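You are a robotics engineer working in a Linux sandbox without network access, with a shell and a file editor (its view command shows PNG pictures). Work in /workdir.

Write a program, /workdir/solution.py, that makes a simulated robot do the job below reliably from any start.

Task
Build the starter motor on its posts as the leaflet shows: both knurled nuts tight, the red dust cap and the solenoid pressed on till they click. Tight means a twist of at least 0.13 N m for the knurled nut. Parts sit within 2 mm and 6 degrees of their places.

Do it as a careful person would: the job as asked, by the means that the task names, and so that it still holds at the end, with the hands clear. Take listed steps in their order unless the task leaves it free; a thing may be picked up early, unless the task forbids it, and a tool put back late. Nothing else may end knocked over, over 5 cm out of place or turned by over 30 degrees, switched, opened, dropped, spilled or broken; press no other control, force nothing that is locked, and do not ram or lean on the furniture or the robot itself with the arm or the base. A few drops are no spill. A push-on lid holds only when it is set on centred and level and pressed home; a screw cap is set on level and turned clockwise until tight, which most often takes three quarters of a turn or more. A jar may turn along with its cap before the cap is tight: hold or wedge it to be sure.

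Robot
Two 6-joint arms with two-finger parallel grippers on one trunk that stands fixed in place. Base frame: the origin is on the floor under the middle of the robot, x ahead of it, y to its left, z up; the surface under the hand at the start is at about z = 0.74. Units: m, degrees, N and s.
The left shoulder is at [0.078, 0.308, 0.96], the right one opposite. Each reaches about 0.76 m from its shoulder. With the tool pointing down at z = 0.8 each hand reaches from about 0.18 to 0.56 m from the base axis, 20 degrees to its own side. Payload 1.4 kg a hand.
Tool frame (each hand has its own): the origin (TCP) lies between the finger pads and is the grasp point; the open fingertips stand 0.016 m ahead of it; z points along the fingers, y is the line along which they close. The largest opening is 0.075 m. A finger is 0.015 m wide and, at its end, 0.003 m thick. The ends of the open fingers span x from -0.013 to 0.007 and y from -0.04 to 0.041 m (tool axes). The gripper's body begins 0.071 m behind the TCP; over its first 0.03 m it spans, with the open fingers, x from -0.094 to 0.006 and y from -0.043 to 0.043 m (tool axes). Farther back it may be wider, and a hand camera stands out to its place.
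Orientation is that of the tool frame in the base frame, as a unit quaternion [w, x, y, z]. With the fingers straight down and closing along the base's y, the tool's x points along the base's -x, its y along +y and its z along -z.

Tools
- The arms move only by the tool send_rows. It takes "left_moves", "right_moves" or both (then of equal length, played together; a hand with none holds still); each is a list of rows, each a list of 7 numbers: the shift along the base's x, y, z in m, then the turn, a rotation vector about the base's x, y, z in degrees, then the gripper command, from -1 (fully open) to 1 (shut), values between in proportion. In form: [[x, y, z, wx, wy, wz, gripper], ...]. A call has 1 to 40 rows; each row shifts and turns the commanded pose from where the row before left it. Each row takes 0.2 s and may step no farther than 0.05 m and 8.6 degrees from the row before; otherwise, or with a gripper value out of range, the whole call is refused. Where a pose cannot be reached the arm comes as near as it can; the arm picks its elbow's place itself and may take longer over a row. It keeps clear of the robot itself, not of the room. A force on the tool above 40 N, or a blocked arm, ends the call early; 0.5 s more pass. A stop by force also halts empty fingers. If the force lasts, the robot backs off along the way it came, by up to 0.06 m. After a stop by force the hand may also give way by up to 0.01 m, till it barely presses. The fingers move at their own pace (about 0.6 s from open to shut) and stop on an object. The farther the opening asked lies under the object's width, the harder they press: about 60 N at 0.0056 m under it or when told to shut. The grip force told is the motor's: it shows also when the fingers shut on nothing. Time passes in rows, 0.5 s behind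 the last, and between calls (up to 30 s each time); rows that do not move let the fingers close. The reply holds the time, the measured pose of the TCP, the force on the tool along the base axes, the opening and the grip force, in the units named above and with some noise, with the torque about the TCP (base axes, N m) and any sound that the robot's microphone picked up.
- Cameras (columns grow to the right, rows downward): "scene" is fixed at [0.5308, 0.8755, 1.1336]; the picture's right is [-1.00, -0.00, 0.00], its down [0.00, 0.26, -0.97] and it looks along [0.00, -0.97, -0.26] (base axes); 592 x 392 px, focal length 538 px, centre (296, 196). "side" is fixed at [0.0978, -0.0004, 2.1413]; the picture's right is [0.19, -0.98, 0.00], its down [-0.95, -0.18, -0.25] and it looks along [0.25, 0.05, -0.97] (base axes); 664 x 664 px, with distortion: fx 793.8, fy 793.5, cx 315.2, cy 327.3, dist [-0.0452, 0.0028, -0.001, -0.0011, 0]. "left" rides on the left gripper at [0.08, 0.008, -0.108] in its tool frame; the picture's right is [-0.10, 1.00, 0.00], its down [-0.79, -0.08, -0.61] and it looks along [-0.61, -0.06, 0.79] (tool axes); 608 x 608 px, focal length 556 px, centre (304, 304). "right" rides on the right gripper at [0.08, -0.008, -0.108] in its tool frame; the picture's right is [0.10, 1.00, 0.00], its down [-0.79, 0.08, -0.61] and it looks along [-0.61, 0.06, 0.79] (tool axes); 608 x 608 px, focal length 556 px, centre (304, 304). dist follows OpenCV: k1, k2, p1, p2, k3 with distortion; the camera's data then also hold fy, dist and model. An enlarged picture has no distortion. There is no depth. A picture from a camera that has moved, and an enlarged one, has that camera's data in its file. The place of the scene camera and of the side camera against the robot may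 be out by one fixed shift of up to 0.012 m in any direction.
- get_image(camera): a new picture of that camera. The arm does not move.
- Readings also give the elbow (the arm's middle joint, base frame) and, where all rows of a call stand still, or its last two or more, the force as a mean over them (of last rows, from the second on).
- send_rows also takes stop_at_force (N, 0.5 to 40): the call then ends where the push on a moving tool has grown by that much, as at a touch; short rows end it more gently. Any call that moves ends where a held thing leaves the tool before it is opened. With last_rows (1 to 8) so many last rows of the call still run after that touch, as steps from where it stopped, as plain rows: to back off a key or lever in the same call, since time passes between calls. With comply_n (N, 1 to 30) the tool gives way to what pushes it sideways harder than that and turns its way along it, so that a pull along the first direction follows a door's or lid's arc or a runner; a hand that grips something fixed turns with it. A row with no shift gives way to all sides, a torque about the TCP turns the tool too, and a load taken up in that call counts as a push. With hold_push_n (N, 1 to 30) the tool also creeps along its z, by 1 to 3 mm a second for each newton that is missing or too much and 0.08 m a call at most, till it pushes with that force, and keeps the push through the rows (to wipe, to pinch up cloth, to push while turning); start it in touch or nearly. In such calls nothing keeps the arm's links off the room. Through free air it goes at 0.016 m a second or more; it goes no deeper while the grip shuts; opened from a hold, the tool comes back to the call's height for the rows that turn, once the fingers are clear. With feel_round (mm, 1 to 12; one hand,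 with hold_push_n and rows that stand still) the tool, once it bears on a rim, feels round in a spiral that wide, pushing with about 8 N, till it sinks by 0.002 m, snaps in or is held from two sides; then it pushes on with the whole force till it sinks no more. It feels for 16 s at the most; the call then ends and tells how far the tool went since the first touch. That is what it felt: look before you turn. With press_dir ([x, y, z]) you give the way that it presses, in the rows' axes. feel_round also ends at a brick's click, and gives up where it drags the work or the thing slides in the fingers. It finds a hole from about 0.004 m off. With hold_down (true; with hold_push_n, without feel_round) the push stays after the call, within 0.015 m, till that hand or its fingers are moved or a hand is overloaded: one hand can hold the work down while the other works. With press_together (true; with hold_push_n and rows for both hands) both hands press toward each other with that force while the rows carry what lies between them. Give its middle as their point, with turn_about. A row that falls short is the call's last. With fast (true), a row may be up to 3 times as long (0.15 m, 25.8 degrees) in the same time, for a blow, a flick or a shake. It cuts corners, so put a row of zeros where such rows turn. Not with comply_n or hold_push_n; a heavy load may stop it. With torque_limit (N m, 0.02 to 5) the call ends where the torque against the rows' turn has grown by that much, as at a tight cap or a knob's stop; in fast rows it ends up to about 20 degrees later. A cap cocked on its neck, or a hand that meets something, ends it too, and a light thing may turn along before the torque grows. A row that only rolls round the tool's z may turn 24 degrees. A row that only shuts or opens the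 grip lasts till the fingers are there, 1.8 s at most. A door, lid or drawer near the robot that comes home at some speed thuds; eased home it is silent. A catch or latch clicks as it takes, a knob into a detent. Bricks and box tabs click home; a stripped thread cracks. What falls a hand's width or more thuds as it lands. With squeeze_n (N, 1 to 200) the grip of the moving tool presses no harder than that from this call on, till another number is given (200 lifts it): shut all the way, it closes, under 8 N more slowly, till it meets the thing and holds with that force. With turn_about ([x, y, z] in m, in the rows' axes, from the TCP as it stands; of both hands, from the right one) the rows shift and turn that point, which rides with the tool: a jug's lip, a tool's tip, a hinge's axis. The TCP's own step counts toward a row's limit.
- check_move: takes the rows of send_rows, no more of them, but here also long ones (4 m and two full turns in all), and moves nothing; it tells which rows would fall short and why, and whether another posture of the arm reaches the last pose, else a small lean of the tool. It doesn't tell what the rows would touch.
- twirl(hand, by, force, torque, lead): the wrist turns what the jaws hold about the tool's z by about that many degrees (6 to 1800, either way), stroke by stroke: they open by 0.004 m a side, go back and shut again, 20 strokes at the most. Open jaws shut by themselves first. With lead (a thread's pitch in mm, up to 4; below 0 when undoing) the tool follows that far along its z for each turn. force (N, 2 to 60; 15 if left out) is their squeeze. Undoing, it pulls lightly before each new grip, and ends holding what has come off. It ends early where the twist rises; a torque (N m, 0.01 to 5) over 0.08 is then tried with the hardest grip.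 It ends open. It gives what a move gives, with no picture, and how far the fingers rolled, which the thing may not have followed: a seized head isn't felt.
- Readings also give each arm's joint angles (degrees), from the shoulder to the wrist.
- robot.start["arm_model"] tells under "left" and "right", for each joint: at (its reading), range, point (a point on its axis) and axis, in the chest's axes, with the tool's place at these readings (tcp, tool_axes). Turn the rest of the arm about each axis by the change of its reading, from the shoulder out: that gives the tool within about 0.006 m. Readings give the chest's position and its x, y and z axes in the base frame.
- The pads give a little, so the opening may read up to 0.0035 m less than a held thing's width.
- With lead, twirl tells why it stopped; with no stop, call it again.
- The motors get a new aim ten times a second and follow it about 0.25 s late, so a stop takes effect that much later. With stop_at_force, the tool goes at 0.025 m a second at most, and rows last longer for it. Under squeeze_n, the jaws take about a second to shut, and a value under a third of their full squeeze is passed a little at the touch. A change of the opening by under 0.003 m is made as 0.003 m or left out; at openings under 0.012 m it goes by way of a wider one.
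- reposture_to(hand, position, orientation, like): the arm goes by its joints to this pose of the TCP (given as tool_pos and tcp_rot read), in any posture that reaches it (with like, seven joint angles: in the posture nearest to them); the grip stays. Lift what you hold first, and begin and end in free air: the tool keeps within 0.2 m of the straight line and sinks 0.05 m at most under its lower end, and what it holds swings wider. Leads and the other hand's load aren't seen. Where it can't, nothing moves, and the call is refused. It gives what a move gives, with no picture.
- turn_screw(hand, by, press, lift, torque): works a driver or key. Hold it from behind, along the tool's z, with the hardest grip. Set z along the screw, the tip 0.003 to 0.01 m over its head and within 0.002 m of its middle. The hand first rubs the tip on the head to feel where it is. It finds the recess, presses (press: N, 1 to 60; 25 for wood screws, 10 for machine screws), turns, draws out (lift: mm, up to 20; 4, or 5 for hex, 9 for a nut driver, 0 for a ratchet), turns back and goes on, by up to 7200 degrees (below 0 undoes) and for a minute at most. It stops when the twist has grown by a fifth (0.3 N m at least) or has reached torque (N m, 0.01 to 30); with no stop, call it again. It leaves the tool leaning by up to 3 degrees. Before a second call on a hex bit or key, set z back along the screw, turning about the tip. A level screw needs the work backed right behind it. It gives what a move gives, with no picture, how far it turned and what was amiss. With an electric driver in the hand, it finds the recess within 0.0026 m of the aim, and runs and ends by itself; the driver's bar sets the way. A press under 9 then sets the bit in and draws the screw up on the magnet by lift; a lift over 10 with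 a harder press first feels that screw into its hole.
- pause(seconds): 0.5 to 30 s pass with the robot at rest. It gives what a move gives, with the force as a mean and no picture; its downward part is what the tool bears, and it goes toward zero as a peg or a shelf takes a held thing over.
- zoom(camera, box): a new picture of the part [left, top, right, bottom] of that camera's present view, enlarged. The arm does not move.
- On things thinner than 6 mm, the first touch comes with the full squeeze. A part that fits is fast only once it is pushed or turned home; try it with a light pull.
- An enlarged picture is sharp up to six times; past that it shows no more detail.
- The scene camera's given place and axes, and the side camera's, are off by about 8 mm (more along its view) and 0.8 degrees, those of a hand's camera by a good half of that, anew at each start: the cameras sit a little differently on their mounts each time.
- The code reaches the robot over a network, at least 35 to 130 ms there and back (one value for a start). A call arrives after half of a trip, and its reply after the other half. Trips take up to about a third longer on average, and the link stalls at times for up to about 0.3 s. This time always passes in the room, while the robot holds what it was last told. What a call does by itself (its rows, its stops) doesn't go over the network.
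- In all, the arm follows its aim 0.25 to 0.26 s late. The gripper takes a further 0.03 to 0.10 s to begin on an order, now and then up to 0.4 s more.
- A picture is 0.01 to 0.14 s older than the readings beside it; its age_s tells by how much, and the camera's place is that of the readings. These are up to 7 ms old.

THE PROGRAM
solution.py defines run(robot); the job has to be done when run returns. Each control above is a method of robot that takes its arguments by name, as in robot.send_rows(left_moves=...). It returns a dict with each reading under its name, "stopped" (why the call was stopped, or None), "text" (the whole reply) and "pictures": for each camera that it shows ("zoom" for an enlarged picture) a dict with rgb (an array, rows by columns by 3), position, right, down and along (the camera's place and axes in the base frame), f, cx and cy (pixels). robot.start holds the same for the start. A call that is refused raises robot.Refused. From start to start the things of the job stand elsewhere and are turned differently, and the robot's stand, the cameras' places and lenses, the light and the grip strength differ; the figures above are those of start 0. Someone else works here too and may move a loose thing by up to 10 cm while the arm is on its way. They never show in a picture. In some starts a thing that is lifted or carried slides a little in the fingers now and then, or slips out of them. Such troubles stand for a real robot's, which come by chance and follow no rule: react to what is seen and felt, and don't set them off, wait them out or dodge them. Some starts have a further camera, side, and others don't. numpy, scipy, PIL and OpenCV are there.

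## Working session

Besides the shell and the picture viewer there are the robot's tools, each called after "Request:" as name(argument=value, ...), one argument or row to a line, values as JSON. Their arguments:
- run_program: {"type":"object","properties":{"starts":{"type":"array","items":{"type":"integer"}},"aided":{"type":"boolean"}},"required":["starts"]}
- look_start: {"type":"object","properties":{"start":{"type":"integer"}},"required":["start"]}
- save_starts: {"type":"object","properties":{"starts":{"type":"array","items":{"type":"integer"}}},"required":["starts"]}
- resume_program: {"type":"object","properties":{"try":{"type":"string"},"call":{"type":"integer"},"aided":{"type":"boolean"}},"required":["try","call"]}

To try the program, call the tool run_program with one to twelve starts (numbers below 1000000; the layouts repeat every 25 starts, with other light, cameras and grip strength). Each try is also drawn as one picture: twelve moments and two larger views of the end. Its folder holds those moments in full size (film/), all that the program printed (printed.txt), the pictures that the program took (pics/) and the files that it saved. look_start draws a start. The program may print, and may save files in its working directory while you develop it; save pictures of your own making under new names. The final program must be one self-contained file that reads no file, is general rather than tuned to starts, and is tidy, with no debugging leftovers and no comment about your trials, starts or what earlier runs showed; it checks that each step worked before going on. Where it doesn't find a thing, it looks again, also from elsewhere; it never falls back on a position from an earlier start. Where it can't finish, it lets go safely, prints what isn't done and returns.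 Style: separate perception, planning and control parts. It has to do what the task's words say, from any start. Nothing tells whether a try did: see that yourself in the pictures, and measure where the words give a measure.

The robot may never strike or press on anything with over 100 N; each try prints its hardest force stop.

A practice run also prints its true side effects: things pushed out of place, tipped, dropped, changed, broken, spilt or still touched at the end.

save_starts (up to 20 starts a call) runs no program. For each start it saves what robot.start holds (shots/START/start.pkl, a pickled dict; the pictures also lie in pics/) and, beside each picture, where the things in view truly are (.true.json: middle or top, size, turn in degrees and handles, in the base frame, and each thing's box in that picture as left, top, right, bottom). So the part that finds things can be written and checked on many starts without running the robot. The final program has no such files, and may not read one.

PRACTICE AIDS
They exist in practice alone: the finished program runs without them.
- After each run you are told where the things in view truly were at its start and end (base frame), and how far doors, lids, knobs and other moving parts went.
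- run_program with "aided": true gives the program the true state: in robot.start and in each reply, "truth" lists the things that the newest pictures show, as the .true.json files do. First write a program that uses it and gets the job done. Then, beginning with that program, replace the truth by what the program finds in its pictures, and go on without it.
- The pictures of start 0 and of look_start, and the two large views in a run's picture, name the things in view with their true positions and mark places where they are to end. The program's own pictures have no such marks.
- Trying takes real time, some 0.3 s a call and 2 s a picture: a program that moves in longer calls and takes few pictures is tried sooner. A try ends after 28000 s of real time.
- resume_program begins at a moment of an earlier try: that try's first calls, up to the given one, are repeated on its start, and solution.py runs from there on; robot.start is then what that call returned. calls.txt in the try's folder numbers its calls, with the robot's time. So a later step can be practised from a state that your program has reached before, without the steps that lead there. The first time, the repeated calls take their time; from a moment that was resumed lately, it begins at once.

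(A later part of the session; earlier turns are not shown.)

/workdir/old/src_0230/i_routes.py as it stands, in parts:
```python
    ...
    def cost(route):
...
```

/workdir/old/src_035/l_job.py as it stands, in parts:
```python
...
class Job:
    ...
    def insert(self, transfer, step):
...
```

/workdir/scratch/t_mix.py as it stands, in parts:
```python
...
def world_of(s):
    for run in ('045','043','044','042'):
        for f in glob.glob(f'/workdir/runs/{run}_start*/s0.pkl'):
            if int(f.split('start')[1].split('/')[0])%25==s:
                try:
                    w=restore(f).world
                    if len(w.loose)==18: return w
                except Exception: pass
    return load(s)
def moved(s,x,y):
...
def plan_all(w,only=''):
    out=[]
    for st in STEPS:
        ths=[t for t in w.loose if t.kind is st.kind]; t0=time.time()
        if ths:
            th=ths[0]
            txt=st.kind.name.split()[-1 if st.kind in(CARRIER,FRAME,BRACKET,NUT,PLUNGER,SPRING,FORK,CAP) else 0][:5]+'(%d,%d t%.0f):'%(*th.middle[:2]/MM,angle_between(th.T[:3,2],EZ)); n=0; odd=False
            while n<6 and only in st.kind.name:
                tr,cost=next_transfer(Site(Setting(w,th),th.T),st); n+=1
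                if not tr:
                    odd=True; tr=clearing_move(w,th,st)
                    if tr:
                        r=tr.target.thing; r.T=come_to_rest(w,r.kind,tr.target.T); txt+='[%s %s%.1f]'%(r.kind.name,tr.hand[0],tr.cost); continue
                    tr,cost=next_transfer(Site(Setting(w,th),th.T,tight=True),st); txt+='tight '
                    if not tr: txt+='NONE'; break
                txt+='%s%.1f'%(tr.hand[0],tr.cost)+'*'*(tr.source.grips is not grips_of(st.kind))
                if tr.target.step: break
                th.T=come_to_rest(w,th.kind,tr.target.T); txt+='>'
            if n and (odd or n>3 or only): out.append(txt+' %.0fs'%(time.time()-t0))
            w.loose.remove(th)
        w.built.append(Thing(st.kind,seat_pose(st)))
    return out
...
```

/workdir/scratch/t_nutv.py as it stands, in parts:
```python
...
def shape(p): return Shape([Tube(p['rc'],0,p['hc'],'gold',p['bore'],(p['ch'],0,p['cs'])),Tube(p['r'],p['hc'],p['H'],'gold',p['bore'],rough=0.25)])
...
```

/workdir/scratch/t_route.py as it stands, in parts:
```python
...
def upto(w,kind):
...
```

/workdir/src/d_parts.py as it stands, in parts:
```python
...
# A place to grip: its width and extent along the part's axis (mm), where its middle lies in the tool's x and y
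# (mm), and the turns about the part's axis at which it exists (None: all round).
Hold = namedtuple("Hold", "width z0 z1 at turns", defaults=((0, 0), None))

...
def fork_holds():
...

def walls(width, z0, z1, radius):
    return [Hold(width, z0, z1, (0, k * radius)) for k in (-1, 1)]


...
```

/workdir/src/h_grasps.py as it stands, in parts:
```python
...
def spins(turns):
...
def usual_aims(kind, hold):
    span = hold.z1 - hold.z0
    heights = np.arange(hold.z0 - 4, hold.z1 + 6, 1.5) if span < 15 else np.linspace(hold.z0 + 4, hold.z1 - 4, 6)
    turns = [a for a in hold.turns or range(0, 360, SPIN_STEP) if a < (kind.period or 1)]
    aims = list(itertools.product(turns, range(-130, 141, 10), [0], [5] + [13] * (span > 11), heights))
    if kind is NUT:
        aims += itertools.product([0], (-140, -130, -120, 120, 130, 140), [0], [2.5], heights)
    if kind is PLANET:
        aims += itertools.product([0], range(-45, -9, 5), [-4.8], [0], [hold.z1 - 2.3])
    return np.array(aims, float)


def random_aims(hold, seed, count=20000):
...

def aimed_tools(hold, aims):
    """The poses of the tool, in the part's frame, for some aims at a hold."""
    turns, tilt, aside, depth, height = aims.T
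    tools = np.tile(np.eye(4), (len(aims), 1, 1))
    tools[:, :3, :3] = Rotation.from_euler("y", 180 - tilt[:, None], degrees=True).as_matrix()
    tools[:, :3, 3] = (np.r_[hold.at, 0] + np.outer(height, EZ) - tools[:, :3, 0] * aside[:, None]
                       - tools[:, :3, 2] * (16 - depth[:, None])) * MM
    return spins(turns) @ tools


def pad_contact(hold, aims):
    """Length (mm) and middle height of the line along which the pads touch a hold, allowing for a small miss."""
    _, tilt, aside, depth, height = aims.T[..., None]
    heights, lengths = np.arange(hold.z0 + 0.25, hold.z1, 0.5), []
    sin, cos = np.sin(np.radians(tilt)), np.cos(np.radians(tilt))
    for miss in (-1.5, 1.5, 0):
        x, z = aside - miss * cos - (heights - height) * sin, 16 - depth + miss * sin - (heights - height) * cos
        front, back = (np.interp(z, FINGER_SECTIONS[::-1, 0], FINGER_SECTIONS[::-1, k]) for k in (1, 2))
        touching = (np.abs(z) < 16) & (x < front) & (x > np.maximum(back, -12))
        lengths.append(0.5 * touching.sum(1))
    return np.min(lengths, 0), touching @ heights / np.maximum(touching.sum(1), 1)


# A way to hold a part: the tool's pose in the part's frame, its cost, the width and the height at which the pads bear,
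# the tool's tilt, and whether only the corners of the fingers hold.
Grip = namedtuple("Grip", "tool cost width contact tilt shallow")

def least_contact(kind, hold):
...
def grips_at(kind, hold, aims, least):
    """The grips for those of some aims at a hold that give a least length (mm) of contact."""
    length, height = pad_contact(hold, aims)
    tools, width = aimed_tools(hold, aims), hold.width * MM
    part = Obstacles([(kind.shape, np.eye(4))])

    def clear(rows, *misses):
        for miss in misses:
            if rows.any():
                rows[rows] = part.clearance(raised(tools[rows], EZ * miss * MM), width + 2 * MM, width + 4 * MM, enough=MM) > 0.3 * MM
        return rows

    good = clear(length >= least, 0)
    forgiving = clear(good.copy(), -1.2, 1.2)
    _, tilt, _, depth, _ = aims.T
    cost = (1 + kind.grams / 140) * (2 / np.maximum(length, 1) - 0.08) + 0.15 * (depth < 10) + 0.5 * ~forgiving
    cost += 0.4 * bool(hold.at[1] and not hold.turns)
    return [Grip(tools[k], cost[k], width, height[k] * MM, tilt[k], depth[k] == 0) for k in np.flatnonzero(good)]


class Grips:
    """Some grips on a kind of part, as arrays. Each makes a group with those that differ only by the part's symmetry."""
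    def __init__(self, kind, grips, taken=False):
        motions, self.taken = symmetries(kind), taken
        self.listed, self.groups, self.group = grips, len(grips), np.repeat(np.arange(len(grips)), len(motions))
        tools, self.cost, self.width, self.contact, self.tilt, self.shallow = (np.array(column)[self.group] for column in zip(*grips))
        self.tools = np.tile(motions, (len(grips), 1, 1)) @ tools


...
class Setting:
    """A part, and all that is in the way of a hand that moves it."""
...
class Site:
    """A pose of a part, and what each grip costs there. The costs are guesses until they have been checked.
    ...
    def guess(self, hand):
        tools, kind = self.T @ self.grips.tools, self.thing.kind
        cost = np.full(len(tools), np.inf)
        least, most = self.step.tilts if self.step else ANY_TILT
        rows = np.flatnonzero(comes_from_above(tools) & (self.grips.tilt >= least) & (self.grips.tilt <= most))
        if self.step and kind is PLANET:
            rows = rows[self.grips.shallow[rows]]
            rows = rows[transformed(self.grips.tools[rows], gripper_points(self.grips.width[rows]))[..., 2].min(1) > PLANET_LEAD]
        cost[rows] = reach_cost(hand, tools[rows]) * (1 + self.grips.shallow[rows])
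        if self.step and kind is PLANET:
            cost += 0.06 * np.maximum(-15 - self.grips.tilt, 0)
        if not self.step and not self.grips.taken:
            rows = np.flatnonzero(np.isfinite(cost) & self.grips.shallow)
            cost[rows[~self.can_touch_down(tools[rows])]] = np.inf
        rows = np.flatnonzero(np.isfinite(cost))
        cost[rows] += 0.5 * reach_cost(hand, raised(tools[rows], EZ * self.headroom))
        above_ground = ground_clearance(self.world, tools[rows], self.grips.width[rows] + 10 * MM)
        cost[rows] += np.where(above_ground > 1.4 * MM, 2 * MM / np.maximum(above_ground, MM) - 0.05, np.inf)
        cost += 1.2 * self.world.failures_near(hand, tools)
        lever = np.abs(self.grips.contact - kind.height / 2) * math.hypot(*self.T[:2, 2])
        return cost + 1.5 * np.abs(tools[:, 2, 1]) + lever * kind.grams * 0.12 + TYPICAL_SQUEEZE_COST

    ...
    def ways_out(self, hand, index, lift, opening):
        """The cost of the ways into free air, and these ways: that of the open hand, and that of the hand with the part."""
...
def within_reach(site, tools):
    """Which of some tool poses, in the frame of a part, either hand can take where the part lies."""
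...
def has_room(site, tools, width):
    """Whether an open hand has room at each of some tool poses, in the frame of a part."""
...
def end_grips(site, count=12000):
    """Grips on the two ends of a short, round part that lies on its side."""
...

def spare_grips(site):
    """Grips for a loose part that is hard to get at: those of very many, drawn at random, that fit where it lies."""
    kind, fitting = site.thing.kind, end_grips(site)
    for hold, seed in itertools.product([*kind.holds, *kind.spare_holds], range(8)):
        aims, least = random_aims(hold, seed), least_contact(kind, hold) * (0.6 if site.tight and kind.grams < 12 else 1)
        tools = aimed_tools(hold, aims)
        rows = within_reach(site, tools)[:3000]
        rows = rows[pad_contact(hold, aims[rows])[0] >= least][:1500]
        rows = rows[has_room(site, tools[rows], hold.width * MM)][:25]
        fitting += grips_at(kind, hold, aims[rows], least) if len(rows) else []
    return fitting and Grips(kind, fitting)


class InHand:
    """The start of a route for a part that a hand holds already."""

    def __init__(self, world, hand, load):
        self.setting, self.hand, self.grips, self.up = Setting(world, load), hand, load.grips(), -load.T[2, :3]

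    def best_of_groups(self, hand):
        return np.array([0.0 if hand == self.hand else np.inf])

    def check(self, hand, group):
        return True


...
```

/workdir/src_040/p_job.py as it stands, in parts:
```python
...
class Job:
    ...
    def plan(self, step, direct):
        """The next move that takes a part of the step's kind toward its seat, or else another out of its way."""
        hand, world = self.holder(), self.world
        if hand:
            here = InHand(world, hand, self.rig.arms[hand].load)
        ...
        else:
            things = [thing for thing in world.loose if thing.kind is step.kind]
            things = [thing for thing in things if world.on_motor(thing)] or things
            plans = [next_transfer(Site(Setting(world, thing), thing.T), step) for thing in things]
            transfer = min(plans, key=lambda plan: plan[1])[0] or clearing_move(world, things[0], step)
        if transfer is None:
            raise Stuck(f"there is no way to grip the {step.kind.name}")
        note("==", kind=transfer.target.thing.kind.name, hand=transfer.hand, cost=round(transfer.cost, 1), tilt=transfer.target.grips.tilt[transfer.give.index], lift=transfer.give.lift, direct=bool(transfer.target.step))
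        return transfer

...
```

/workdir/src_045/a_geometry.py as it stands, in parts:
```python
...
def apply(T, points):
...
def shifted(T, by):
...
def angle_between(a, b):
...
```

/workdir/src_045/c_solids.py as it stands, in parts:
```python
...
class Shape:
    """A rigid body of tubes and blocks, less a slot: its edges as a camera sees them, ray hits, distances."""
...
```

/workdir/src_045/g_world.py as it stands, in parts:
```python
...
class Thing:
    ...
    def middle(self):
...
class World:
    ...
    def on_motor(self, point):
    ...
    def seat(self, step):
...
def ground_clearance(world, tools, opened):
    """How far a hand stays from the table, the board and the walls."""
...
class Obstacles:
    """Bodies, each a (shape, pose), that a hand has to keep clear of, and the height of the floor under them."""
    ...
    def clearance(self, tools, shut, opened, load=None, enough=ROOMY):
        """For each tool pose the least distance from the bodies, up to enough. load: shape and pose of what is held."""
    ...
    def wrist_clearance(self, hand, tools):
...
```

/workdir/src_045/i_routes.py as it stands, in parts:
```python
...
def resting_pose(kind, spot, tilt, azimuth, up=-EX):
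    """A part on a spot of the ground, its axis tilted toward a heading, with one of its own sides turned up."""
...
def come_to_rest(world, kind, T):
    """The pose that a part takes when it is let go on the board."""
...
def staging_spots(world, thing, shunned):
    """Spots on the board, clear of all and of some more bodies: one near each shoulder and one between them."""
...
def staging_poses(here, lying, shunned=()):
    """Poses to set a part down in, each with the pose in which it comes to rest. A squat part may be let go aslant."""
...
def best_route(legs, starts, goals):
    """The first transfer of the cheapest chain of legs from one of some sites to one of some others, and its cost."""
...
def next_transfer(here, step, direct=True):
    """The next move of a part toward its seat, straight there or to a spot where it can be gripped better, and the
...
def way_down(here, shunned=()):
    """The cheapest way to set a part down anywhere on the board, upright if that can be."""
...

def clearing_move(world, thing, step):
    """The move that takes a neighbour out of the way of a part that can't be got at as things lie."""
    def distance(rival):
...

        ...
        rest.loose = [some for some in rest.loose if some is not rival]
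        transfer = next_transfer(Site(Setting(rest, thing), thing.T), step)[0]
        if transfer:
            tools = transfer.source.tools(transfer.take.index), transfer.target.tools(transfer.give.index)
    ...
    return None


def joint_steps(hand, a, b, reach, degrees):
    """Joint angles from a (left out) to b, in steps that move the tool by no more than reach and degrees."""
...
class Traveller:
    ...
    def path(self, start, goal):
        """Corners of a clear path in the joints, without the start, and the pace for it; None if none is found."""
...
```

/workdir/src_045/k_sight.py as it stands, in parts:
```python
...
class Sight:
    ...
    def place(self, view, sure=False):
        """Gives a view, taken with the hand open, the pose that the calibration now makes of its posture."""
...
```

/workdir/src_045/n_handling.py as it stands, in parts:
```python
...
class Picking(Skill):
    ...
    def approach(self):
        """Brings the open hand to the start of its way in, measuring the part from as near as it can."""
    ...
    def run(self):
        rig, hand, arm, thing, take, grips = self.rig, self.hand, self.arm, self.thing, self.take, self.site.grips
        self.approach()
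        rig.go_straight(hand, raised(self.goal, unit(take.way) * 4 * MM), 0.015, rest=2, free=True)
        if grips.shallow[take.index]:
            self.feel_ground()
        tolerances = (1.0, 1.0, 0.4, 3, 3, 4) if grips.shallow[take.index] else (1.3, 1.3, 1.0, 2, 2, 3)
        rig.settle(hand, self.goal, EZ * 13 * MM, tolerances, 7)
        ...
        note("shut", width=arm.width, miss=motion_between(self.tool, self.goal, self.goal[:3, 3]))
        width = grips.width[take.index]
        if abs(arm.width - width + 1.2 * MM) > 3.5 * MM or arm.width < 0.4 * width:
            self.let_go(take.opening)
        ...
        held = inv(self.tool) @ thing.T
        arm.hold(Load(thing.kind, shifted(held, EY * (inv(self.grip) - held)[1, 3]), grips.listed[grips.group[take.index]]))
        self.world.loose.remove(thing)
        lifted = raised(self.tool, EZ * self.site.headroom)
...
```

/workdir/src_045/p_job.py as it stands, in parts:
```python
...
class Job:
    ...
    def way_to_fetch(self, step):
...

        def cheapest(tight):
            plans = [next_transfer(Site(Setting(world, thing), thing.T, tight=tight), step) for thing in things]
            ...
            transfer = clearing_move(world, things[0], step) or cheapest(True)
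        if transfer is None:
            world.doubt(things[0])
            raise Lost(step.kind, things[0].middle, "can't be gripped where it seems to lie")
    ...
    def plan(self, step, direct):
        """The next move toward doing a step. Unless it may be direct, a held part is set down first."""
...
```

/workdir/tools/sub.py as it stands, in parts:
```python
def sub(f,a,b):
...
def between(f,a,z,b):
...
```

```bash
cd /workdir && cat tools/sub.py; diff src/d_parts.py src_045/d_parts.py; diff src/h_grasps.py src_045/h_grasps.py; sed -n 1,110p src/o_insertion.py
```

```text
def sub(f,a,b):
    f='/workdir/'+f if '/' in f else '/workdir/src/'+[x for x in __import__('os').listdir('/workdir/src') if x.startswith(f+'_')][0]
    s=open(f).read(); assert s.count(a)==1,(f,s.count(a),a); open(f,'w').write(s.replace(a,b))
def between(f,a,z,b):
    f='/workdir/'+f if '/' in f else '/workdir/src/'+[x for x in __import__('os').listdir('/workdir/src') if x.startswith(f+'_')][0]
    s=open(f).read(); assert s.count(a)==1,(f,s.count(a),a); i=s.index(a); j=s.index(z,i+1) if z else len(s); open(f,'w').write(s[:i]+b+s[j:])
60,61c60
<     """A kind of part. period is the turn after which it looks the same (0: any); flips: the same upside down.
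<     Spare holds serve only to take it from an awkward place."""
---
>     """A kind of part. period is the turn after which it looks the same (0: any); flips: the same upside down."""
63,64c62,63
<     def __init__(self, name, solids, holds, grams, period=0, flips=False, squeeze=40, stands=True, lying_tilt=90, spare_holds=()):
<         self.name, self.shape, self.holds, self.spare_holds = name, Shape(solids), holds, spare_holds
---
>     def __init__(self, name, solids, holds, grams, period=0, flips=False, squeeze=40, stands=True, lying_tilt=90):
>         self.name, self.shape, self.holds = name, Shape(solids), holds
79,90d77
< def bar(width, z0, z1, middle, angle):
<     """Holds, from either side, on a bar that runs at an angle through a point."""
<     return [Hold(width, z0, z1, (turn(EZ, -a) @ [*middle, 0])[:2], (a,)) for a in (angle, angle + 180)]
< 
< 
< def fork_holds():
<     holds = bar(8, 0, 4.3, (20, 0), 0) + bar(30.2, 0, 4.3, (-26, 0), 0)
<     for k in (-1, 1):
<         holds += bar(5.2, 0, 4.3, (-17.4, k * 9.6), -k * 42) + bar(3.5, 0, 4.3, (-28, k * 13.35), 0)
<     return holds
< 
< 
99,100c86,89
< FORK = Kind("shift fork", fork_solids(), bar(7.55, 4.3, 16, (3.5, 0), 90) + bar(12.2, 4.3, 16, (3.5, 0), 0), 5, period=360,
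<             lying_tilt=0, spare_holds=fork_holds())
---
> FORK = Kind("shift fork", fork_solids(),
>             [Hold(7.55, 4.3, 16, (0, -3.5), (90,)), Hold(7.55, 4.3, 16, (0, 3.5), (270,)),
>              Hold(12.2, 4.3, 16, (3.5, 0), (0,)), Hold(12.2, 4.3, 16, (-3.5, 0), (180,))], 5, period=360,
>             lying_tilt=0)
132,133c121,122
< NUT = Kind("knurled nut", [Tube(7.05, 0, 1.9, "gold", 3.3, (0.45, 0, 0.8)), Tube(8.9, 1.9, 12, "gold", 3.3, rough=0.25)],
<            [Hold(18, 1.9, 12)], 15, squeeze=25)
---
> NUT = Kind("knurled nut", [Tube(6.8, 0, 1.2, "gold", 3.3, (0, 0, 1.1)), Tube(8.85, 1.2, 12, "gold", 3.2, rough=0.25)],
>            [Hold(18, 1, 12)], 15, squeeze=25)
331c331
<     for hold, seed in itertools.product([*kind.holds, *kind.spare_holds], range(8)):
---
>     for hold, seed in itertools.product(kind.holds, range(8)):
from n_handling import *


class Insertion(Placing):
    """Takes a held part down onto its seat, watched by both hands' cameras. Heights are in mm above the board."""

    def __init__(self, job, transfer):
        super().__init__(job, transfer)
        self.step = self.site.step
        self.gate = self.step.gates[0]
        self.last = self.step.seat[2] + self.give.lift / MM
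        self.watchers, self.steady, self.base_turns = [self.hand], False, [0]
        self.least_opening = self.give.opening

    @property
    def seat(self):
        """The seat, right under the middle of the tight spot that is next."""
        drift = self.world.drift(self.step, self.gate.height + self.gate.lead)
        return shifted(self.world.bench @ seat_pose(self.step), drift * self.gate.on_base)

    def tool_at(self, height):
        return raised(self.tool_for(self.world.leaning(self.step, self.seat)), EZ * (height - self.step.seat[2]) * MM)

    def offset(self, lead=0):
        """Where a point on the part's axis is: its miss across, and the height of the foot."""
        point = apply(inv(self.seat) @ self.tool @ self.load.T, EZ * lead * MM) / MM
        return point + EZ * (self.step.seat[2] - lead)

    @property
    def height(self):
        return self.offset()[2]

    def point(self, height):
        return self.seat[:3, 3] + EZ * (height - self.step.seat[2]) * MM

    def look(self, height):
        """Measures the part against the motor."""
        views, load = self.sight.motor_views(self.watchers, self.point(height)), self.load
        fit = self.sight.measure_load(self.hand, views, self.steady)
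        if self.step.base:
            self.sight.measure_built(self.world.built_part(self.step.base), views, self.base_turns)
        note("load", views, [(load.kind.shape, fit.seen_at), (self.world.motor_shape(), [self.world.bench] * 2)], fit=fit,
             anchors=np.array([v.anchor_score for v in views]), moved=motion_between(self.tool @ load.T, fit.T, fit.T[:3, 3]))
        if not any(view.anchored for view in views):
            raise Stuck("the motor can't be made out")
        if fit.score > 0.4:
            load.T, load.score, self.steady = inv(self.tool) @ fit.T, fit.score, True
        elif fit.count > 20:
            raise Stuck(f"the {load.kind.name} can't be made out in the hand")

    def check_way(self):
        """Makes sure that the hand still has room on the way down, with the part lying in it as it does."""
        tools = np.array([self.tool_at(height) for height in np.linspace(self.gate.height + 3, self.last, 5)])
        width = self.load.width
        room = self.site.others.clearance(tools, width, np.r_[[width] * 4, self.least_opening], enough=MM)
        if room.min() < -1.2 * MM or solve_joints(self.hand, tools)[1].min() < 1.5:
            raise BadGrip(f"the {self.load.kind.name} has shifted in the hand")

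    def align(self, above, aside):
        """Brings the part to a height over the next tight spot, so placed that the shoulder alone will swing it in."""
        height, lead, play, _ = self.gate
        rig, hand, dropped = self.rig, self.hand, self.last > height + 1
        if self.height > above + 10:
            rig.go_straight(hand, self.tool_at(above + 5), 0.008, rest=2, free=True)
        across = max((0.45 if dropped else 0.55) * play, 0.35)
        tolerances = across, across, min(above - height - 1, 1.6), 2.0, 2.0, 1.5 if self.step.kind.period else 10
        for attempt in range(4 if dropped else 3):
            self.look(height + lead)
            self.check_way()
            sink = jacobian(hand, rig.joints(hand), self.point(height + lead))[:3, 1]
            goal = raised(self.tool_at(above), (sink / sink[2] * [1, 1, 0] * (above - height) * (not dropped) + aside) * MM)
            point = apply(self.load.T, EZ * lead * MM)
            note("miss", miss=rig.miss(hand, goal, point, tolerances) * in_metres(tolerances), foot=self.offset(lead))
            if rig.is_within(hand, goal, point, np.multiply(tolerances, 1.25 + 0.15 * attempt)):
                break
            rig.settle(hand, goal, point, tolerances, 7 if dropped else 5)

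    def swing_down(self, depth, strain=0.7):
        """Lowers the part with the shoulder alone, until it is at a depth or bears on something."""
        rig, arm = self.rig, self.arm
        for _ in range(5):
            sink = jacobian(self.hand, rig.joints(self.hand), self.point(self.height))[2, 1]
            if self.height < depth + 1 or (arm.way[1] > 0 and arm.strain[1] > strain):
                break
            rig.step_joints(self.hand, SHOULDER_JOINT * min(self.height - depth, 6) * MM / -sink, rest=1)
            note("swing", foot=self.offset(), strain=arm.strain)
        return self.height < depth + 1.4

    def wiggle(self, push, radius):
        """Bears down lightly and circles about the seat's axis."""
        self.arm.push, centre = push, self.tool_at(self.height)
        circle = [raised(centre, heading(a) * radius * MM * min(a / 270, 1, (900 - a) / 180)) for a in range(45, 901, 45)]
        self.rig.follow(self.hand, circle, rest=1)
        self.arm.push = 0.0
        note("wiggle", foot=self.offset(), strain=self.arm.strain)

    def enter(self, gate, depth):
        """Takes the part through a tight spot, feeling round for it where it does not go in at once."""
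        self.gate = gate
        above = max(np.clip(self.height, gate.height + 2, gate.height + 3), self.last)
        for attempt, aside in enumerate((0 * EX, 0 * EX, EY, -EY, -EX, EX)):
            self.align(above, aside * gate.play)
            if self.last > gate.height + 1 or self.goes_in(depth, attempt):
                return
            self.rig.go_straight(self.hand, self.tool_at(above + 1), 0.004, rest=1)
            self.steady = False
        raise Stuck(f"the {self.load.kind.name} does not go in")

    def goes_in(self, depth, attempt):
        if not self.swing_down(depth):
```

```bash
cd /workdir && python3 - <<'E'
import sys; sys.path.insert(0,'tools')
from sub import *
sub('d','''the same upside down.
    Spare holds serve only to take it from an awkward place."""''','''the same upside down."""''')
sub('d',''', lying_tilt=90, spare_holds=()):
        self.name, self.shape, self.holds, self.spare_holds = name, Shape(solids), holds, spare_holds''',''', lying_tilt=90):
        self.name, self.shape, self.holds = name, Shape(solids), holds''')
between('d','def fork_holds():','def walls(','')
sub('d','''lying_tilt=0, spare_holds=fork_holds())''','''lying_tilt=0)''')
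sub('d','''# (mm), and the turns about the part's axis at which it exists (None: all round).
Hold = namedtuple("Hold", "width z0 z1 at turns", defaults=((0, 0), None))''','''# (mm), the turns about the part's axis at which it exists (None: all round), and how the fingers are turned askew
# to it (a rotation vector).
Hold = namedtuple("Hold", "width z0 z1 at turns skew", defaults=((0, 0), None, (0, 0, 0)))''')
between('h','def aimed_tools(','def pad_contact(','''def aimed_tools(hold, aims):
    """The poses of the tool, in the part's frame, for some aims at a hold."""
    turns, tilt, aside, depth, height = aims.T
    tools = np.tile(np.eye(4), (len(aims), 1, 1))
    axes = Rotation.from_rotvec(hold.skew, degrees=True) * Rotation.from_euler("ZY", np.c_[turns, 180 - tilt], degrees=True)
    tools[:, :3, :3] = axes.as_matrix()
    points = spins(turns)[:, :3, :2] @ hold.at + np.outer(height, EZ)
    tools[:, :3, 3] = (points - axes.apply(np.c_[aside, 0 * aside, 16 - depth])) * MM
    return tools


def skew_slack(hold):
    """How much farther apart the pads may bear for closing askew."""
    return 0.45 * MM * np.linalg.norm(hold.skew)


''')
sub('h','''# the tool's tilt, and whether only the corners of the fingers hold.
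Grip = namedtuple("Grip", "tool cost width contact tilt shallow")''','''# the tool's tilt, whether only the corners of the fingers hold, and how much narrower the grip may turn out.
Grip = namedtuple("Grip", "tool cost width contact tilt shallow slack", defaults=(0.0,))''')
sub('h','''    tools, width = aimed_tools(hold, aims), hold.width * MM
''','''    tools, width = aimed_tools(hold, aims), hold.width * MM + skew_slack(hold)
''')
sub('h','''    cost += 0.4 * bool(hold.at[1] and not hold.turns)
    return [Grip(tools[k], cost[k], width, height[k] * MM, tilt[k], depth[k] == 0) for k in np.flatnonzero(good)]''','''    cost += 0.4 * bool(hold.at[1] and not hold.turns) + 0.03 * np.linalg.norm(hold.skew)
    return [Grip(tools[k], cost[k], width, height[k] * MM, tilt[k], depth[k] == 0, skew_slack(hold)) for k in np.flatnonzero(good)]''')
sub('h','''self.tilt, self.shallow = (np''','''self.tilt, self.shallow, _ = (np''')
sub('h','''ground_clearance(self.world, tools[rows], self.grips.width[rows] + 10 * MM)''','''ground_clearance(self.world, tools[rows], self.grips.width[rows] + 2 * self.margins[0] * MM)''')
between('h','def spare_grips(site):','class InHand:','''def spare_grips(site, skews=(0,) * 8):
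    """Grips for a loose part that is hard to get at: those of very many, drawn at random, that fit where it lies.

    They may be askew about the vertical by some angles. Then the part turns into line, or is held by its corners."""
    kind, fitting = site.thing.kind, end_grips(site)
    for hold, (seed, skew) in itertools.product(kind.holds, enumerate(skews)):
        hold = hold._replace(skew=site.up * skew)
        aims, least = random_aims(hold, seed), least_contact(kind, hold) * (0.6 if site.tight and kind.grams < 12 else 1)
        tools = aimed_tools(hold, aims)
        rows = within_reach(site, tools)[:3000]
        rows = rows[pad_contact(hold, aims[rows])[0] >= least][:1500]
        rows = rows[has_room(site, tools[rows], hold.width * MM + skew_slack(hold))][:25]
        fitting += grips_at(kind, hold, aims[rows], least) if len(rows) else []
    return fitting and Grips(kind, fitting)


''')
sub('h','''    if kind is NUT:
        aims +=''','''    if kind in (NUT, SPRING):
        aims +=''')
sub('i','''def clearing_move(world''','''def rough_move(site):
    """The move that takes a part to the open board in any grip, even one that closes askew."""
    most = 35 if site.thing.kind.grams < 100 else 15
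    grips = spare_grips(site, np.linspace(-most, most, 11))
    return way_down(Site(site.setting, site.T, grips=grips, tight=site.tight)) if grips else None


def clearing_move(world''')
sub('n','''        rig, hand, arm, thing, take, grips = self.rig, self.hand, self.arm, self.thing, self.take, self.site.grips
        self.approach()''','''        rig, hand, arm, thing, take = self.rig, self.hand, self.arm, self.thing, self.take
        grip = self.site.grips.listed[self.site.grips.group[take.index]]
        self.approach()''')
sub('n','''        if grips.shallow[take.index]:''','''        if grip.shallow:''')
sub('n','''if grips.shallow[take.index] else''','''if grip.shallow else''')
sub('n','''        width = grips.width[take.index]
''','''        width = np.clip(arm.width + 1.2 * MM, grip.width - grip.slack, grip.width)
''')
sub('n','''grips.listed[grips.group[take.index]]))
        self.world''','''grip._replace(width=width)))
        self.world''')
between('p','        def cheapest(tight):','        if transfer is None:\n            world.doubt','''        def site_of(thing, tight):
            return Site(Setting(world, thing), thing.T, tight=tight)

        def cheapest(tight):
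            return min((next_transfer(site_of(thing, tight), step) for thing in things), key=lambda plan: plan[1])[0]

        transfer = cheapest(False)
        if transfer is None and not world.on_motor(things[0].middle) and things[0].score > CLEAR_CREDIT:
            transfer = (clearing_move(world, things[0], step) or rough_move(site_of(things[0], False))
                        or cheapest(True) or rough_move(site_of(things[0], True)))
''')
sub('scratch/t_mix.py','''                    tr,cost=next_transfer(Site(Setting(w,th),th.T,tight=True),st); txt+='tight '
''','''                    tr=rough_move(Site(Setting(w,th),th.T)); txt+='rough '
                    if not tr: tr,cost=next_transfer(Site(Setting(w,th),th.T,tight=True),st); txt+='tight '
                    if not tr: tr=rough_move(Site(Setting(w,th),th.T,tight=True)); txt+='rough '
                    if tr: txt+='slack%.0f '%(tr.source.grips.listed[tr.source.grips.group[tr.take.index]].slack/MM)
''')
sub('scratch/t_mix.py','''if len(w.loose)==18: return w''','''if len(w.loose)==18 or s==24: return w''')
E
cat scratch/mix_a.out | tail -n +58 | cut -c1-260; pgrep -f t_mix
```

```text
19,375,-50 52s 
20,430,152 51s 
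21,375,-50 34s 
23,325,152 too near
Traceback (most recent call last):
  File "/workdir/scratch/t_mix.py", line 44, in <module>
    a,_,only=a.partition(':'); s,x,y=map(int,a.split(',')); w=moved(s,x,y); t00=time.time()
                                                              ~~~~~^^^^^^^
  File "/workdir/scratch/t_mix.py", line 14, in moved
    w=world_of(s); d=np.array([x*MM,y*MM,0])-w.bench[:3,3]*[1,1,0]
  File "/workdir/scratch/t_mix.py", line 12, in world_of
    return load(s)
  File "/workdir/scratch/t_route.py", line 7, in load
    job=restore(f'survey{s}.pkl'); d=pickle.load(open(f'world{s}.pkl','rb')); w=job.world; w.leaflet=d['leaflet']; w.loose=[Thing(BYNAME[n],T) for n,T in d['things']]; return w
  File "/workdir/dev/devjob.py", line 44, in restore
    d=pickle.load(open(name,'rb')); job=DevJob.__new__(DevJob); job.robot=robot; job.count=d['count']
                  ~~~~^^^^^^^^^^^
FileNotFoundError: [Errno 2] No such file or directory: 'survey24.pkl'
22,375,152 54s 
```

```bash
cd /workdir/scratch && cat > mix_b.txt <<'E'
24,490,-50:fork
5,485,105:fork
16,485,-50:fork
18,485,55:fork
19,485,5:fork
20,485,152:fork
5,485,105:spring
5,430,-50:spring
7,485,105:solenoid
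7,430,-50:solenoid
9,485,5:planet gear
15,375,152:planet gear
18,485,55:nut
E
(time (cat mix_b.txt | OMP_NUM_THREADS=1 xargs -d'\n' -P2 -n1 python3 t_mix.py > mix_b.out 2>&1)) 2>&1 | grep real; cat mix_b.out | cut -c1-300
```

```text
real	2m44.856s
24,490,-50 26s fork(673,59 t31):rough tight rough NONE 26s
5,485,105 47s fork(621,123 t0):rough slack3 l2.4*>l2.7 47s
16,485,-50 39s fork(675,-5 t15):rough slack16 l8.4*>l1.8>r2.8 39s
18,485,55 33s fork(687,35 t23):rough tight rough NONE 33s
19,485,5 40s fork(626,-15 t0):rough slack9 r3.9*>l1.7>r2.8 40s
5,485,105 8s sprin(671,85 t83):rough tight rough NONE 8s
20,485,152 36s fork(678,63 t27):rough tight rough NONE 36s
5,430,-50 12s sprin(616,-69 t83):rough slack9 r4.4*>l2.2* 11s
7,485,105 8s plung(687,4 t0):r1.5 0s | solen(685,-95 t90):rough tight slack0 r9.8*>r1.8 8s
7,430,-50 6s plung(632,-150 t0):r1.1 1s | solen(630,-250 t90):rough slack7 r7.3*>r1.5 5s
9,485,5 17s plane(680,-136 t0):r2.9>r5.5 2s | plane(643,-59 t0):rough tight rough slack16 r5.9*>l4.8 15s | plane(313,-214 t0):r5.7 1s
18,485,55 4s nut(406,-275 t0):r1.7 1s | nut(735,-47 t0):rough tight rough NONE 4s
15,375,152 31s plane(231,-71 t0):l3.7>l4.0 1s | plane(243,-167 t0):r2.6>l3.8 2s | plane(244,63 t90):rough tight rough NONE 28s
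```

```bash
cd /workdir/scratch && cat > t_why3.py <<'E'
"""t_why3.py S,x,y:kind"""
from t_mix import *
a,_,only=sys.argv[1].partition(':'); w=moved(*map(int,a.split(','))); kind=next(k for k in KINDS if k.name.endswith(only)); st,th=upto(w,kind)
if sys.argv[2:]: th=[t for t in w.loose if t.kind is kind][int(sys.argv[2])]
print((th.middle/MM).round(),th.T[:3,:3].T.round(2).tolist(),'board to',(w.board+BOARD_HALF).round(3))
S=Site(Setting(w,th),th.T,tight=True)
names=[]
for sh,T in S.others.bodies:
    k=[k.name for k in KINDS if k.shape is sh or k.shape.radius==sh.radius]; names.append((k[0] if k else 'r%.0f'%(sh.radius/MM))+str((apply(T,sh.middle)/MM).round()))
for hold,skew in itertools.product(kind.holds,(-45,-30,-15,0,15,30,45)):
    hold=hold._replace(skew=S.up*skew); W=hold.width*MM+skew_slack(hold)
    aims=np.vstack([random_aims(hold,k) for k in range(1)]); tools=aimed_tools(hold,aims); rows=within_reach(S,tools); n=[len(rows)]
    if len(rows): rows=rows[pad_contact(hold,aims[rows])[0]>=1.5]; n.append(len(rows))
    if len(rows): T=S.T@tools[rows]; op=W+4*MM; g=ground_clearance(w,T,op); T=T[g>1.4*MM]; rows=rows[g>1.4*MM]; n.append(len(T)); n.append(round(float(g.max()/MM),1))
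    if len(rows):
        G=grips_at(kind,hold,aims[rows[:300]],1.5); n.append(len(G))
        if G:
            T=S.T@np.array([g.tool for g in G]); n.append(int((S.others.clearance(T,W,op)>0.7*MM).sum()))
            for b,nm in zip(S.others.bodies,names):
                r=Obstacles([b]).clearance(T,W,op)
                if (r<2*MM).any(): n.append((nm,int((r>0.7*MM).sum())))
            A=Site(S.setting,th.T,grips=Grips(kind,G),tight=True); n.append([int(np.isfinite(A.costs[h]).sum()) for h in HANDS])
    if n[0]: print(hold.width,hold.turns,skew,n)
E
python3 t_why3.py 24,490,-50:fork;  python3 t_why3.py 20,485,152:fork; python3 t_why3.py 18,485,55:fork
```

```text
[674.  59. 756.] [[0.44, -0.86, -0.26], [0.74, 0.51, -0.43], [0.51, -0.01, 0.86]] board to [0.67 0.21]
7.55 (90,) -45 [3179, 2833, 94, 7.9, 70, 70, [70, 0]]
7.55 (90,) -30 [2912, 2583, 51, 11.3, 29, 0, ('brush plate[516.  38. 758.]', 0), [29, 1]]
7.55 (90,) -15 [2870, 2541, 44, 11.3, 30, 0, ('brush plate[516.  38. 758.]', 0), [0, 30]]
7.55 (90,) 0 [2774, 2453, 7, 4.0, 6, 0, ('r110[490. -74. 837.]', 0), [0, 6]]
7.55 (90,) 15 [2491, 2212, 0, -10.3]
7.55 (90,) 30 [1942, 1739, 0, -38.2]
12.2 (0,) 0 [2019, 1788, 0, -37.0]
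12.2 (0,) 15 [2708, 2405, 0, -4.5]
12.2 (0,) 30 [3156, 2822, 200, 11.7, 150, 0, ('field frame[658. 152. 791.]', 0), ('end bracket[511. 163. 763.]', 2), [150, 0]]
12.2 (0,) 45 [3528, 3176, 251, 10.0, 119, 0, ('field frame[658. 152. 791.]', 0), ('brush plate[516.  38. 758.]', 119), [119, 0]]
[678.  63. 753.] [[0.25, 0.96, -0.1], [-0.85, 0.27, 0.44], [0.45, -0.03, 0.89]] board to [0.66 0.41]
7.55 (270,) -45 [2408, 2142, 0, -16.0]
7.55 (270,) -30 [2933, 2606, 83, 11.9, 57, 0, ('solenoid[598. 142. 774.]', 0), ('r117[614. 171. 774.]', 5), [55, 0]]
7.55 (270,) -15 [3173, 2827, 282, 13.8, 131, 0, ('r110[485. 128. 839.]', 0), ('solenoid[598. 142. 774.]', 109), ('r117[614. 171. 774.]', 16), [129, 0]]
7.55 (270,) 0 [3254, 2902, 367, 14.9, 176, 30, ('r110[485. 128. 839.]', 113), ('r117[614. 171. 774.]', 70), [174, 0]]
7.55 (270,) 15 [3261, 2906, 333, 13.8, 139, 30, ('r110[485. 128. 839.]', 108), ('r117[614. 171. 774.]', 56), [138, 0]]
7.55 (270,) 30 [3013, 2680, 138, 13.5, 72, 0, ('r117[614. 171. 774.]', 0), [72, 0]]
7.55 (270,) 45 [2496, 2214, 0, -8.6]
12.2 (0,) -45 [2588, 2297, 0, -13.2]
12.2 (0,) -30 [2078, 1823, 0, -36.3]
12.2 (0,) -15 [816, 675, 0, -75.8]
12.2 (180,) 45 [1460, 1280, 0, -64.8]
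[687.  36. 752.] [[0.82, -0.56, -0.13], [0.48, 0.8, -0.37], [0.31, 0.24, 0.92]] board to [0.66 0.32]
7.55 (90,) -45 [2724, 2416, 8, 4.8, 8, 6, ('r117[614.  75. 772.]', 6), [0, 8]]
7.55 (90,) -30 [2744, 2433, 10, 4.8, 9, 9, [0, 9]]
7.55 (90,) -15 [2573, 2274, 0, -2.8]
7.55 (90,) 0 [2147, 1902, 0, -28.2]
12.2 (0,) -15 [1997, 1750, 0, -35.7]
12.2 (0,) 0 [2594, 2299, 0, -8.1]
12.2 (0,) 15 [2955, 2643, 26, 6.9, 26, 0, ('r110[485.  31. 837.]', 0), ('armature[677. 117. 790.]', 0), [26, 0]]
12.2 (0,) 30 [3146, 2819, 92, 8.5, 92, 0, ('r110[485.  31. 837.]', 0), ('armature[677. 117. 790.]', 0), [92, 0]]
12.2 (0,) 45 [3148, 2820, 76, 7.2, 66, 0, ('r110[485.  31. 837.]', 29), ('armature[677. 117. 790.]', 16), [66, 0]]
```

```bash
cd /workdir && python3 - <<'E'
import sys; sys.path.insert(0,'tools')
from sub import *
sub('i','''    most = 35 if site.thing.kind.grams < 100 else 15
    grips = spare_grips(site, np.linspace(-most, most, 11))''','''    most = np.interp(site.thing.kind.grams, (20, 300), (45, 15))
    grips = spare_grips(site, np.linspace(-most, most, 13))''')
sub('i','''        transfer = next_transfer(Site(Setting(rest, thing), thing.T), step)[0]
''','''        site = Site(Setting(rest, thing), thing.T)
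        transfer = next_transfer(site, step)[0] or rough_move(site)
''')
E
cd scratch; cat > t_why4.py <<'E'
from t_mix import *
a,_,only=sys.argv[1].partition(':'); w=moved(*map(int,a.split(','))); kind=next(k for k in KINDS if k.name.endswith(only)); st,th=upto(w,kind)
if sys.argv[2:]: th=[t for t in w.loose if t.kind is kind][int(sys.argv[2])]
for tight in (False,True):
  S=Site(Setting(w,th),th.T,tight=tight); t=time.time(); G=spare_grips(S,np.linspace(-45,45,13)); print(a,th.middle.round(3),tight,G and G.groups,'%.0fs'%(time.time()-t))
  if not G: continue
  A=Site(S.setting,th.T,grips=G,tight=tight)
  for h in HANDS:
    rows=np.flatnonzero(np.isfinite(A.costs[h]))
    if not len(rows): continue
    wc=A.others.wrist_clearance(h,A.tools(rows)); ok=rows[wc>2*MM]; ways=[A.ways_out(h,k,0,G.width[k]+2*A.margins[0]*MM)[0] for k in ok[:20]]
    print('  ',h,len(rows),'wrist max %.1f'%(wc.max()/MM),len(ok),'ways',np.round(ways,1))
  tr=way_down(A); print('  down',tr and (tr.hand,tr.cost,G.listed[G.group[tr.take.index]].slack/MM/.45))
E
(python3 t_why4.py 24,490,-50:fork;  python3 t_why4.py 20,485,152:fork;python3 t_why4.py 5,485,105:spring) > a.txt & (python3 t_why4.py 18,485,55:fork; python3 t_why4.py 15,375,152:"planet gear" 2; python3 t_why4.py 18,485,55:nut 1) > b.txt; wait; cat a.txt b.txt
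```

```text
24,490,-50 [0.67 0.06 0.76] False 17 4s
   left 17 wrist max 166.2 17 ways [0. 0. 0. 0. 0. 0. 0. 0. 0. 0. 0. 0. 0. 0. 0. 0. 0.]
  down None
24,490,-50 [0.67 0.06 0.76] True 17 4s
   left 17 wrist max 166.2 17 ways [0. 0. 0. 0. 0. 0. 0. 0. 0. 0. 0. 0. 0. 0. 0. 0. 0.]
  down None
20,485,152 [0.68 0.06 0.75] False 24 4s
   left 23 wrist max 23.1 23 ways [inf inf inf inf inf inf inf 0.  0.1 0.  0.  0.  0.  inf 0.  0.  inf 0.1 0.1 inf]
  down None
20,485,152 [0.68 0.06 0.75] True 77 4s
   left 72 wrist max 26.5 68 ways [inf inf inf inf inf inf inf inf inf inf inf inf inf inf inf inf 0.  0.1 inf inf]
  down None
5,485,105 [0.67 0.09 0.75] False [] 1s
5,485,105 [0.67 0.09 0.75] True 3 1s
   left 6 wrist max 18.1 3 ways [ 0.  0. inf]
  down ('left', np.float64(4.448285912680418), np.float64(30.000000000000007))
18,485,55 [0.69 0.04 0.75] False 18 4s
   right 18 wrist max 156.8 18 ways [0. 0. 0. 0. 0. 0. 0. 0. 0. 0. 0. 0. 0. 0. 0. 0. 0. 0.]
  down None
18,485,55 [0.69 0.04 0.75] True 26 4s
   right 26 wrist max 156.8 26 ways [0.  0.  0.  0.  0.  0.  0.  0.  0.  0.  0.  0.  0.  0.  0.1 0.  0.  0.  0.  0. ]
  down None
15,375,152 [0.24 0.06 0.75] False [] 1s
15,375,152 [0.24 0.06 0.75] True [] 1s
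18,485,55 [ 0.73 -0.05  0.74] False [] 1s
18,485,55 [ 0.73 -0.05  0.74] True [] 1s
```

```bash
cd /workdir && python3 - <<'E'
import sys; sys.path.insert(0,'tools')
from sub import *
between('i','def way_down(','def rough_move(','''def way_down(here, shunned=()):
    """The cheapest way to set a part down anywhere on the board: upright, else lying, else aslant or from a little height."""
    world, thing = here.setting.world, here.setting.thing
    options = [[T for T, rest in staging_poses(here, lying, shunned) if T is rest] for lying in (False, True)]
    if thing.kind.grams < 100:
        places = list(itertools.product(staging_spots(world, thing, shunned), range(0, 360, 45)))
        options += [[resting_pose(thing.kind, spot, tilt, a, here.up) for spot, a in places] for tilt in (20, 35)]
    if isinstance(here, InHand):
        options += [[shifted(T, EZ * drop * MM) for T in options[1]] for drop in (7, 15)]
    for poses in options:
        sites = [Site(here.setting, T, grips=here.grips) for T in poses]
        transfer = best_route([Leg(here, site, site) for site in sites], [here], sites)[0]
        if transfer:
            return transfer
    return None


''')
E
cd scratch; (time (grep "^24\|^18.*fork\|^20\|^5,485.*spring" mix_b.txt | OMP_NUM_THREADS=1 xargs -d'\n' -P2 -n1 python3 t_mix.py > mix_b.out 2>&1)) 2>&1 | grep real; cat mix_b.out | cut -c1-300
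```

```text
real	2m54.037s
24,490,-50 74s fork(673,59 t31):[field frame l1.3][brush plate l2.3][solenoid plunger r5.9][end bracket r1.9][knurled nut r2.4][knurled nut r2.1] 74s
18,485,55 125s fork(687,35 t23):[armature r4.4][planet gear r3.0][brush plate l2.0][planet carrier l2.6][solenoid plunger r1.3][solenoid plunger r1.3] 125s
5,485,105 13s sprin(671,85 t83):rough tight rough slack14 l4.4*>r2.1* 13s
20,485,152 99s fork(678,63 t27):[solenoid l3.6][return spring l1.7][planet gear l2.9][planet gear l3.3][knurled nut r2.2][armature r2.0] 99s
```

```bash
cd /workdir && python3 - <<'E'
import sys; sys.path.insert(0,'tools')
from sub import *
sub('i','''def clearing_move(world, thing, step):
    """The move that takes a neighbour out of the way of a part that can't be got at as things lie."""''','''def clearing_move(world, thing, planner):
    """The move that takes a neighbour out of the way of a part for whose site a planner finds no move as things lie."""''')
sub('i','''        site = Site(Setting(rest, thing), thing.T)
        transfer = next_transfer(site, step)[0] or rough_move(site)
''','''        transfer = planner(Site(Setting(rest, thing), thing.T))
''')
sub('i','''def joint_steps(''','''def awkward_move(world, thing, step):
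    """The first move for a part that has no plain way to its seat. The surer means are tried first."""
    def plain_move(site):
        return next_transfer(site, step)[0]

    roomy, tight = (Site(Setting(world, thing), thing.T, tight=tight) for tight in (False, True))
    return (clearing_move(world, thing, plain_move) or rough_move(roomy) or plain_move(tight) or rough_move(tight)
            or clearing_move(world, thing, rough_move))


def joint_steps(''')
between('p','\n        def site_of(thing, tight):','        if transfer is None:\n            world.doubt','''        plans = [next_transfer(Site(Setting(world, thing), thing.T), step) for thing in things]
        transfer = min(plans, key=lambda plan: plan[1])[0]
        for thing in things:
            if transfer is None and not world.on_motor(thing.middle) and thing.score > CLEAR_CREDIT:
                transfer = awkward_move(world, thing, step)
''')
between('scratch/t_mix.py','                    odd=True;','                txt+=\'%s%.1f\'%(tr.hand','''                    odd=True; tr=awkward_move(w,th,st)
                    if not tr: txt+='NONE'; break
                    if tr.target.thing is not th:
                        r=tr.target.thing; r.T=come_to_rest(w,r.kind,tr.target.T); txt+='[%s %s%.1f]'%(r.kind.name,tr.hand[0],tr.cost); continue
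                    txt+='tight '*tr.source.tight+'slack%.0f tilt%.0f '%(tr.source.grips.listed[tr.source.grips.group[tr.take.index]].slack/MM,angle_between(tr.target.T[:3,2],EZ))
''')
sub('scratch/t_route.py','clearing_move(w,th,st)','awkward_move(w,th,st)')
E
sed -n '/def way_to_fetch/,/def plan/p' src/p_job.py; cd scratch; (time (grep "^24\|^18.*fork\|^20\|^16" mix_b.txt | OMP_NUM_THREADS=1 xargs -d'\n' -P2 -n1 python3 t_mix.py > mix_b.out 2>&1)) 2>&1 | grep real; cat mix_b.out | cut -c1-300
```

```text
    def way_to_fetch(self, step):
        """The first move for the handiest loose part of a step's kind, or else for another that is in its way."""
        world = self.world
        things = [thing for thing in world.loose if thing.kind is step.kind]
        things = [thing for thing in things if world.on_motor(thing.middle)] or things
        plans = [next_transfer(Site(Setting(world, thing), thing.T), step) for thing in things]
        transfer = min(plans, key=lambda plan: plan[1])[0]
        for thing in things:
            if transfer is None and not world.on_motor(thing.middle) and thing.score > CLEAR_CREDIT:
                transfer = awkward_move(world, thing, step)
        if transfer is None:
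            world.doubt(things[0])
            raise Lost(step.kind, things[0].middle, "can't be gripped where it seems to lie")
        return transfer

    def plan(self, step, direct):
real	1m1.978s
Traceback (most recent call last):
  File "/workdir/scratch/t_mix.py", line 46, in <module>
    out=plan_all(w,only); print(a,'%.0fs'%(time.time()-t00),' | '.join(out),flush=True)
  File "/workdir/scratch/t_mix.py", line 34, in plan_all
    txt+='tight '*tr.source.tight+'slack%.0f tilt%.0f '%(tr.source.grips.listed[tr.source.grips.group[tr.take.index]].slack/MM,angle_between(tr.target.T[:3,2],EZ))
         ~~~~~~~~^~~~~~~~~~~~~~~~
TypeError: can't multiply sequence by non-int of type 'numpy.bool'
Traceback (most recent call last):
  File "/workdir/scratch/t_mix.py", line 46, in <module>
    out=plan_all(w,only); print(a,'%.0fs'%(time.time()-t00),' | '.join(out),flush=True)
  File "/workdir/scratch/t_mix.py", line 34, in plan_all
    txt+='tight '*tr.source.tight+'slack%.0f tilt%.0f '%(tr.source.grips.listed[tr.source.grips.group[tr.take.index]].slack/MM,angle_between(tr.target.T[:3,2],EZ))
         ~~~~~~~~^~~~~~~~~~~~~~~~
TypeError: can't multiply sequence by non-int of type 'numpy.bool'
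Traceback (most recent call last):
  File "/workdir/scratch/t_mix.py", line 46, in <module>
    out=plan_all(w,only); print(a,'%.0fs'%(time.time()-t00),' | '.join(out),flush=True)
  File "/workdir/scratch/t_mix.py", line 34, in plan_all
    txt+='tight '*tr.source.tight+'slack%.0f tilt%.0f '%(tr.source.grips.listed[tr.source.grips.group[tr.take.index]].slack/MM,angle_between(tr.target.T[:3,2],EZ))
         ~~~~~~~~^~~~~~~~~~~~~~~~
TypeError: can't multiply sequence by non-int of type 'numpy.bool'
Traceback (most recent call last):
  File "/workdir/scratch/t_mix.py", line 46, in <module>
    out=plan_all(w,only); print(a,'%.0fs'%(time.time()-t00),' | '.join(out),flush=True)
  File "/workdir/scratch/t_mix.py", line 34, in plan_all
    txt+='tight '*tr.source.tight+'slack%.0f tilt%.0f '%(tr.source.grips.listed[tr.source.grips.group[tr.take.index]].slack/MM,angle_between(tr.target.T[:3,2],EZ))
         ~~~~~~~~^~~~~~~~~~~~~~~~
TypeError: can't multiply sequence by non-int of type 'numpy.bool'
```

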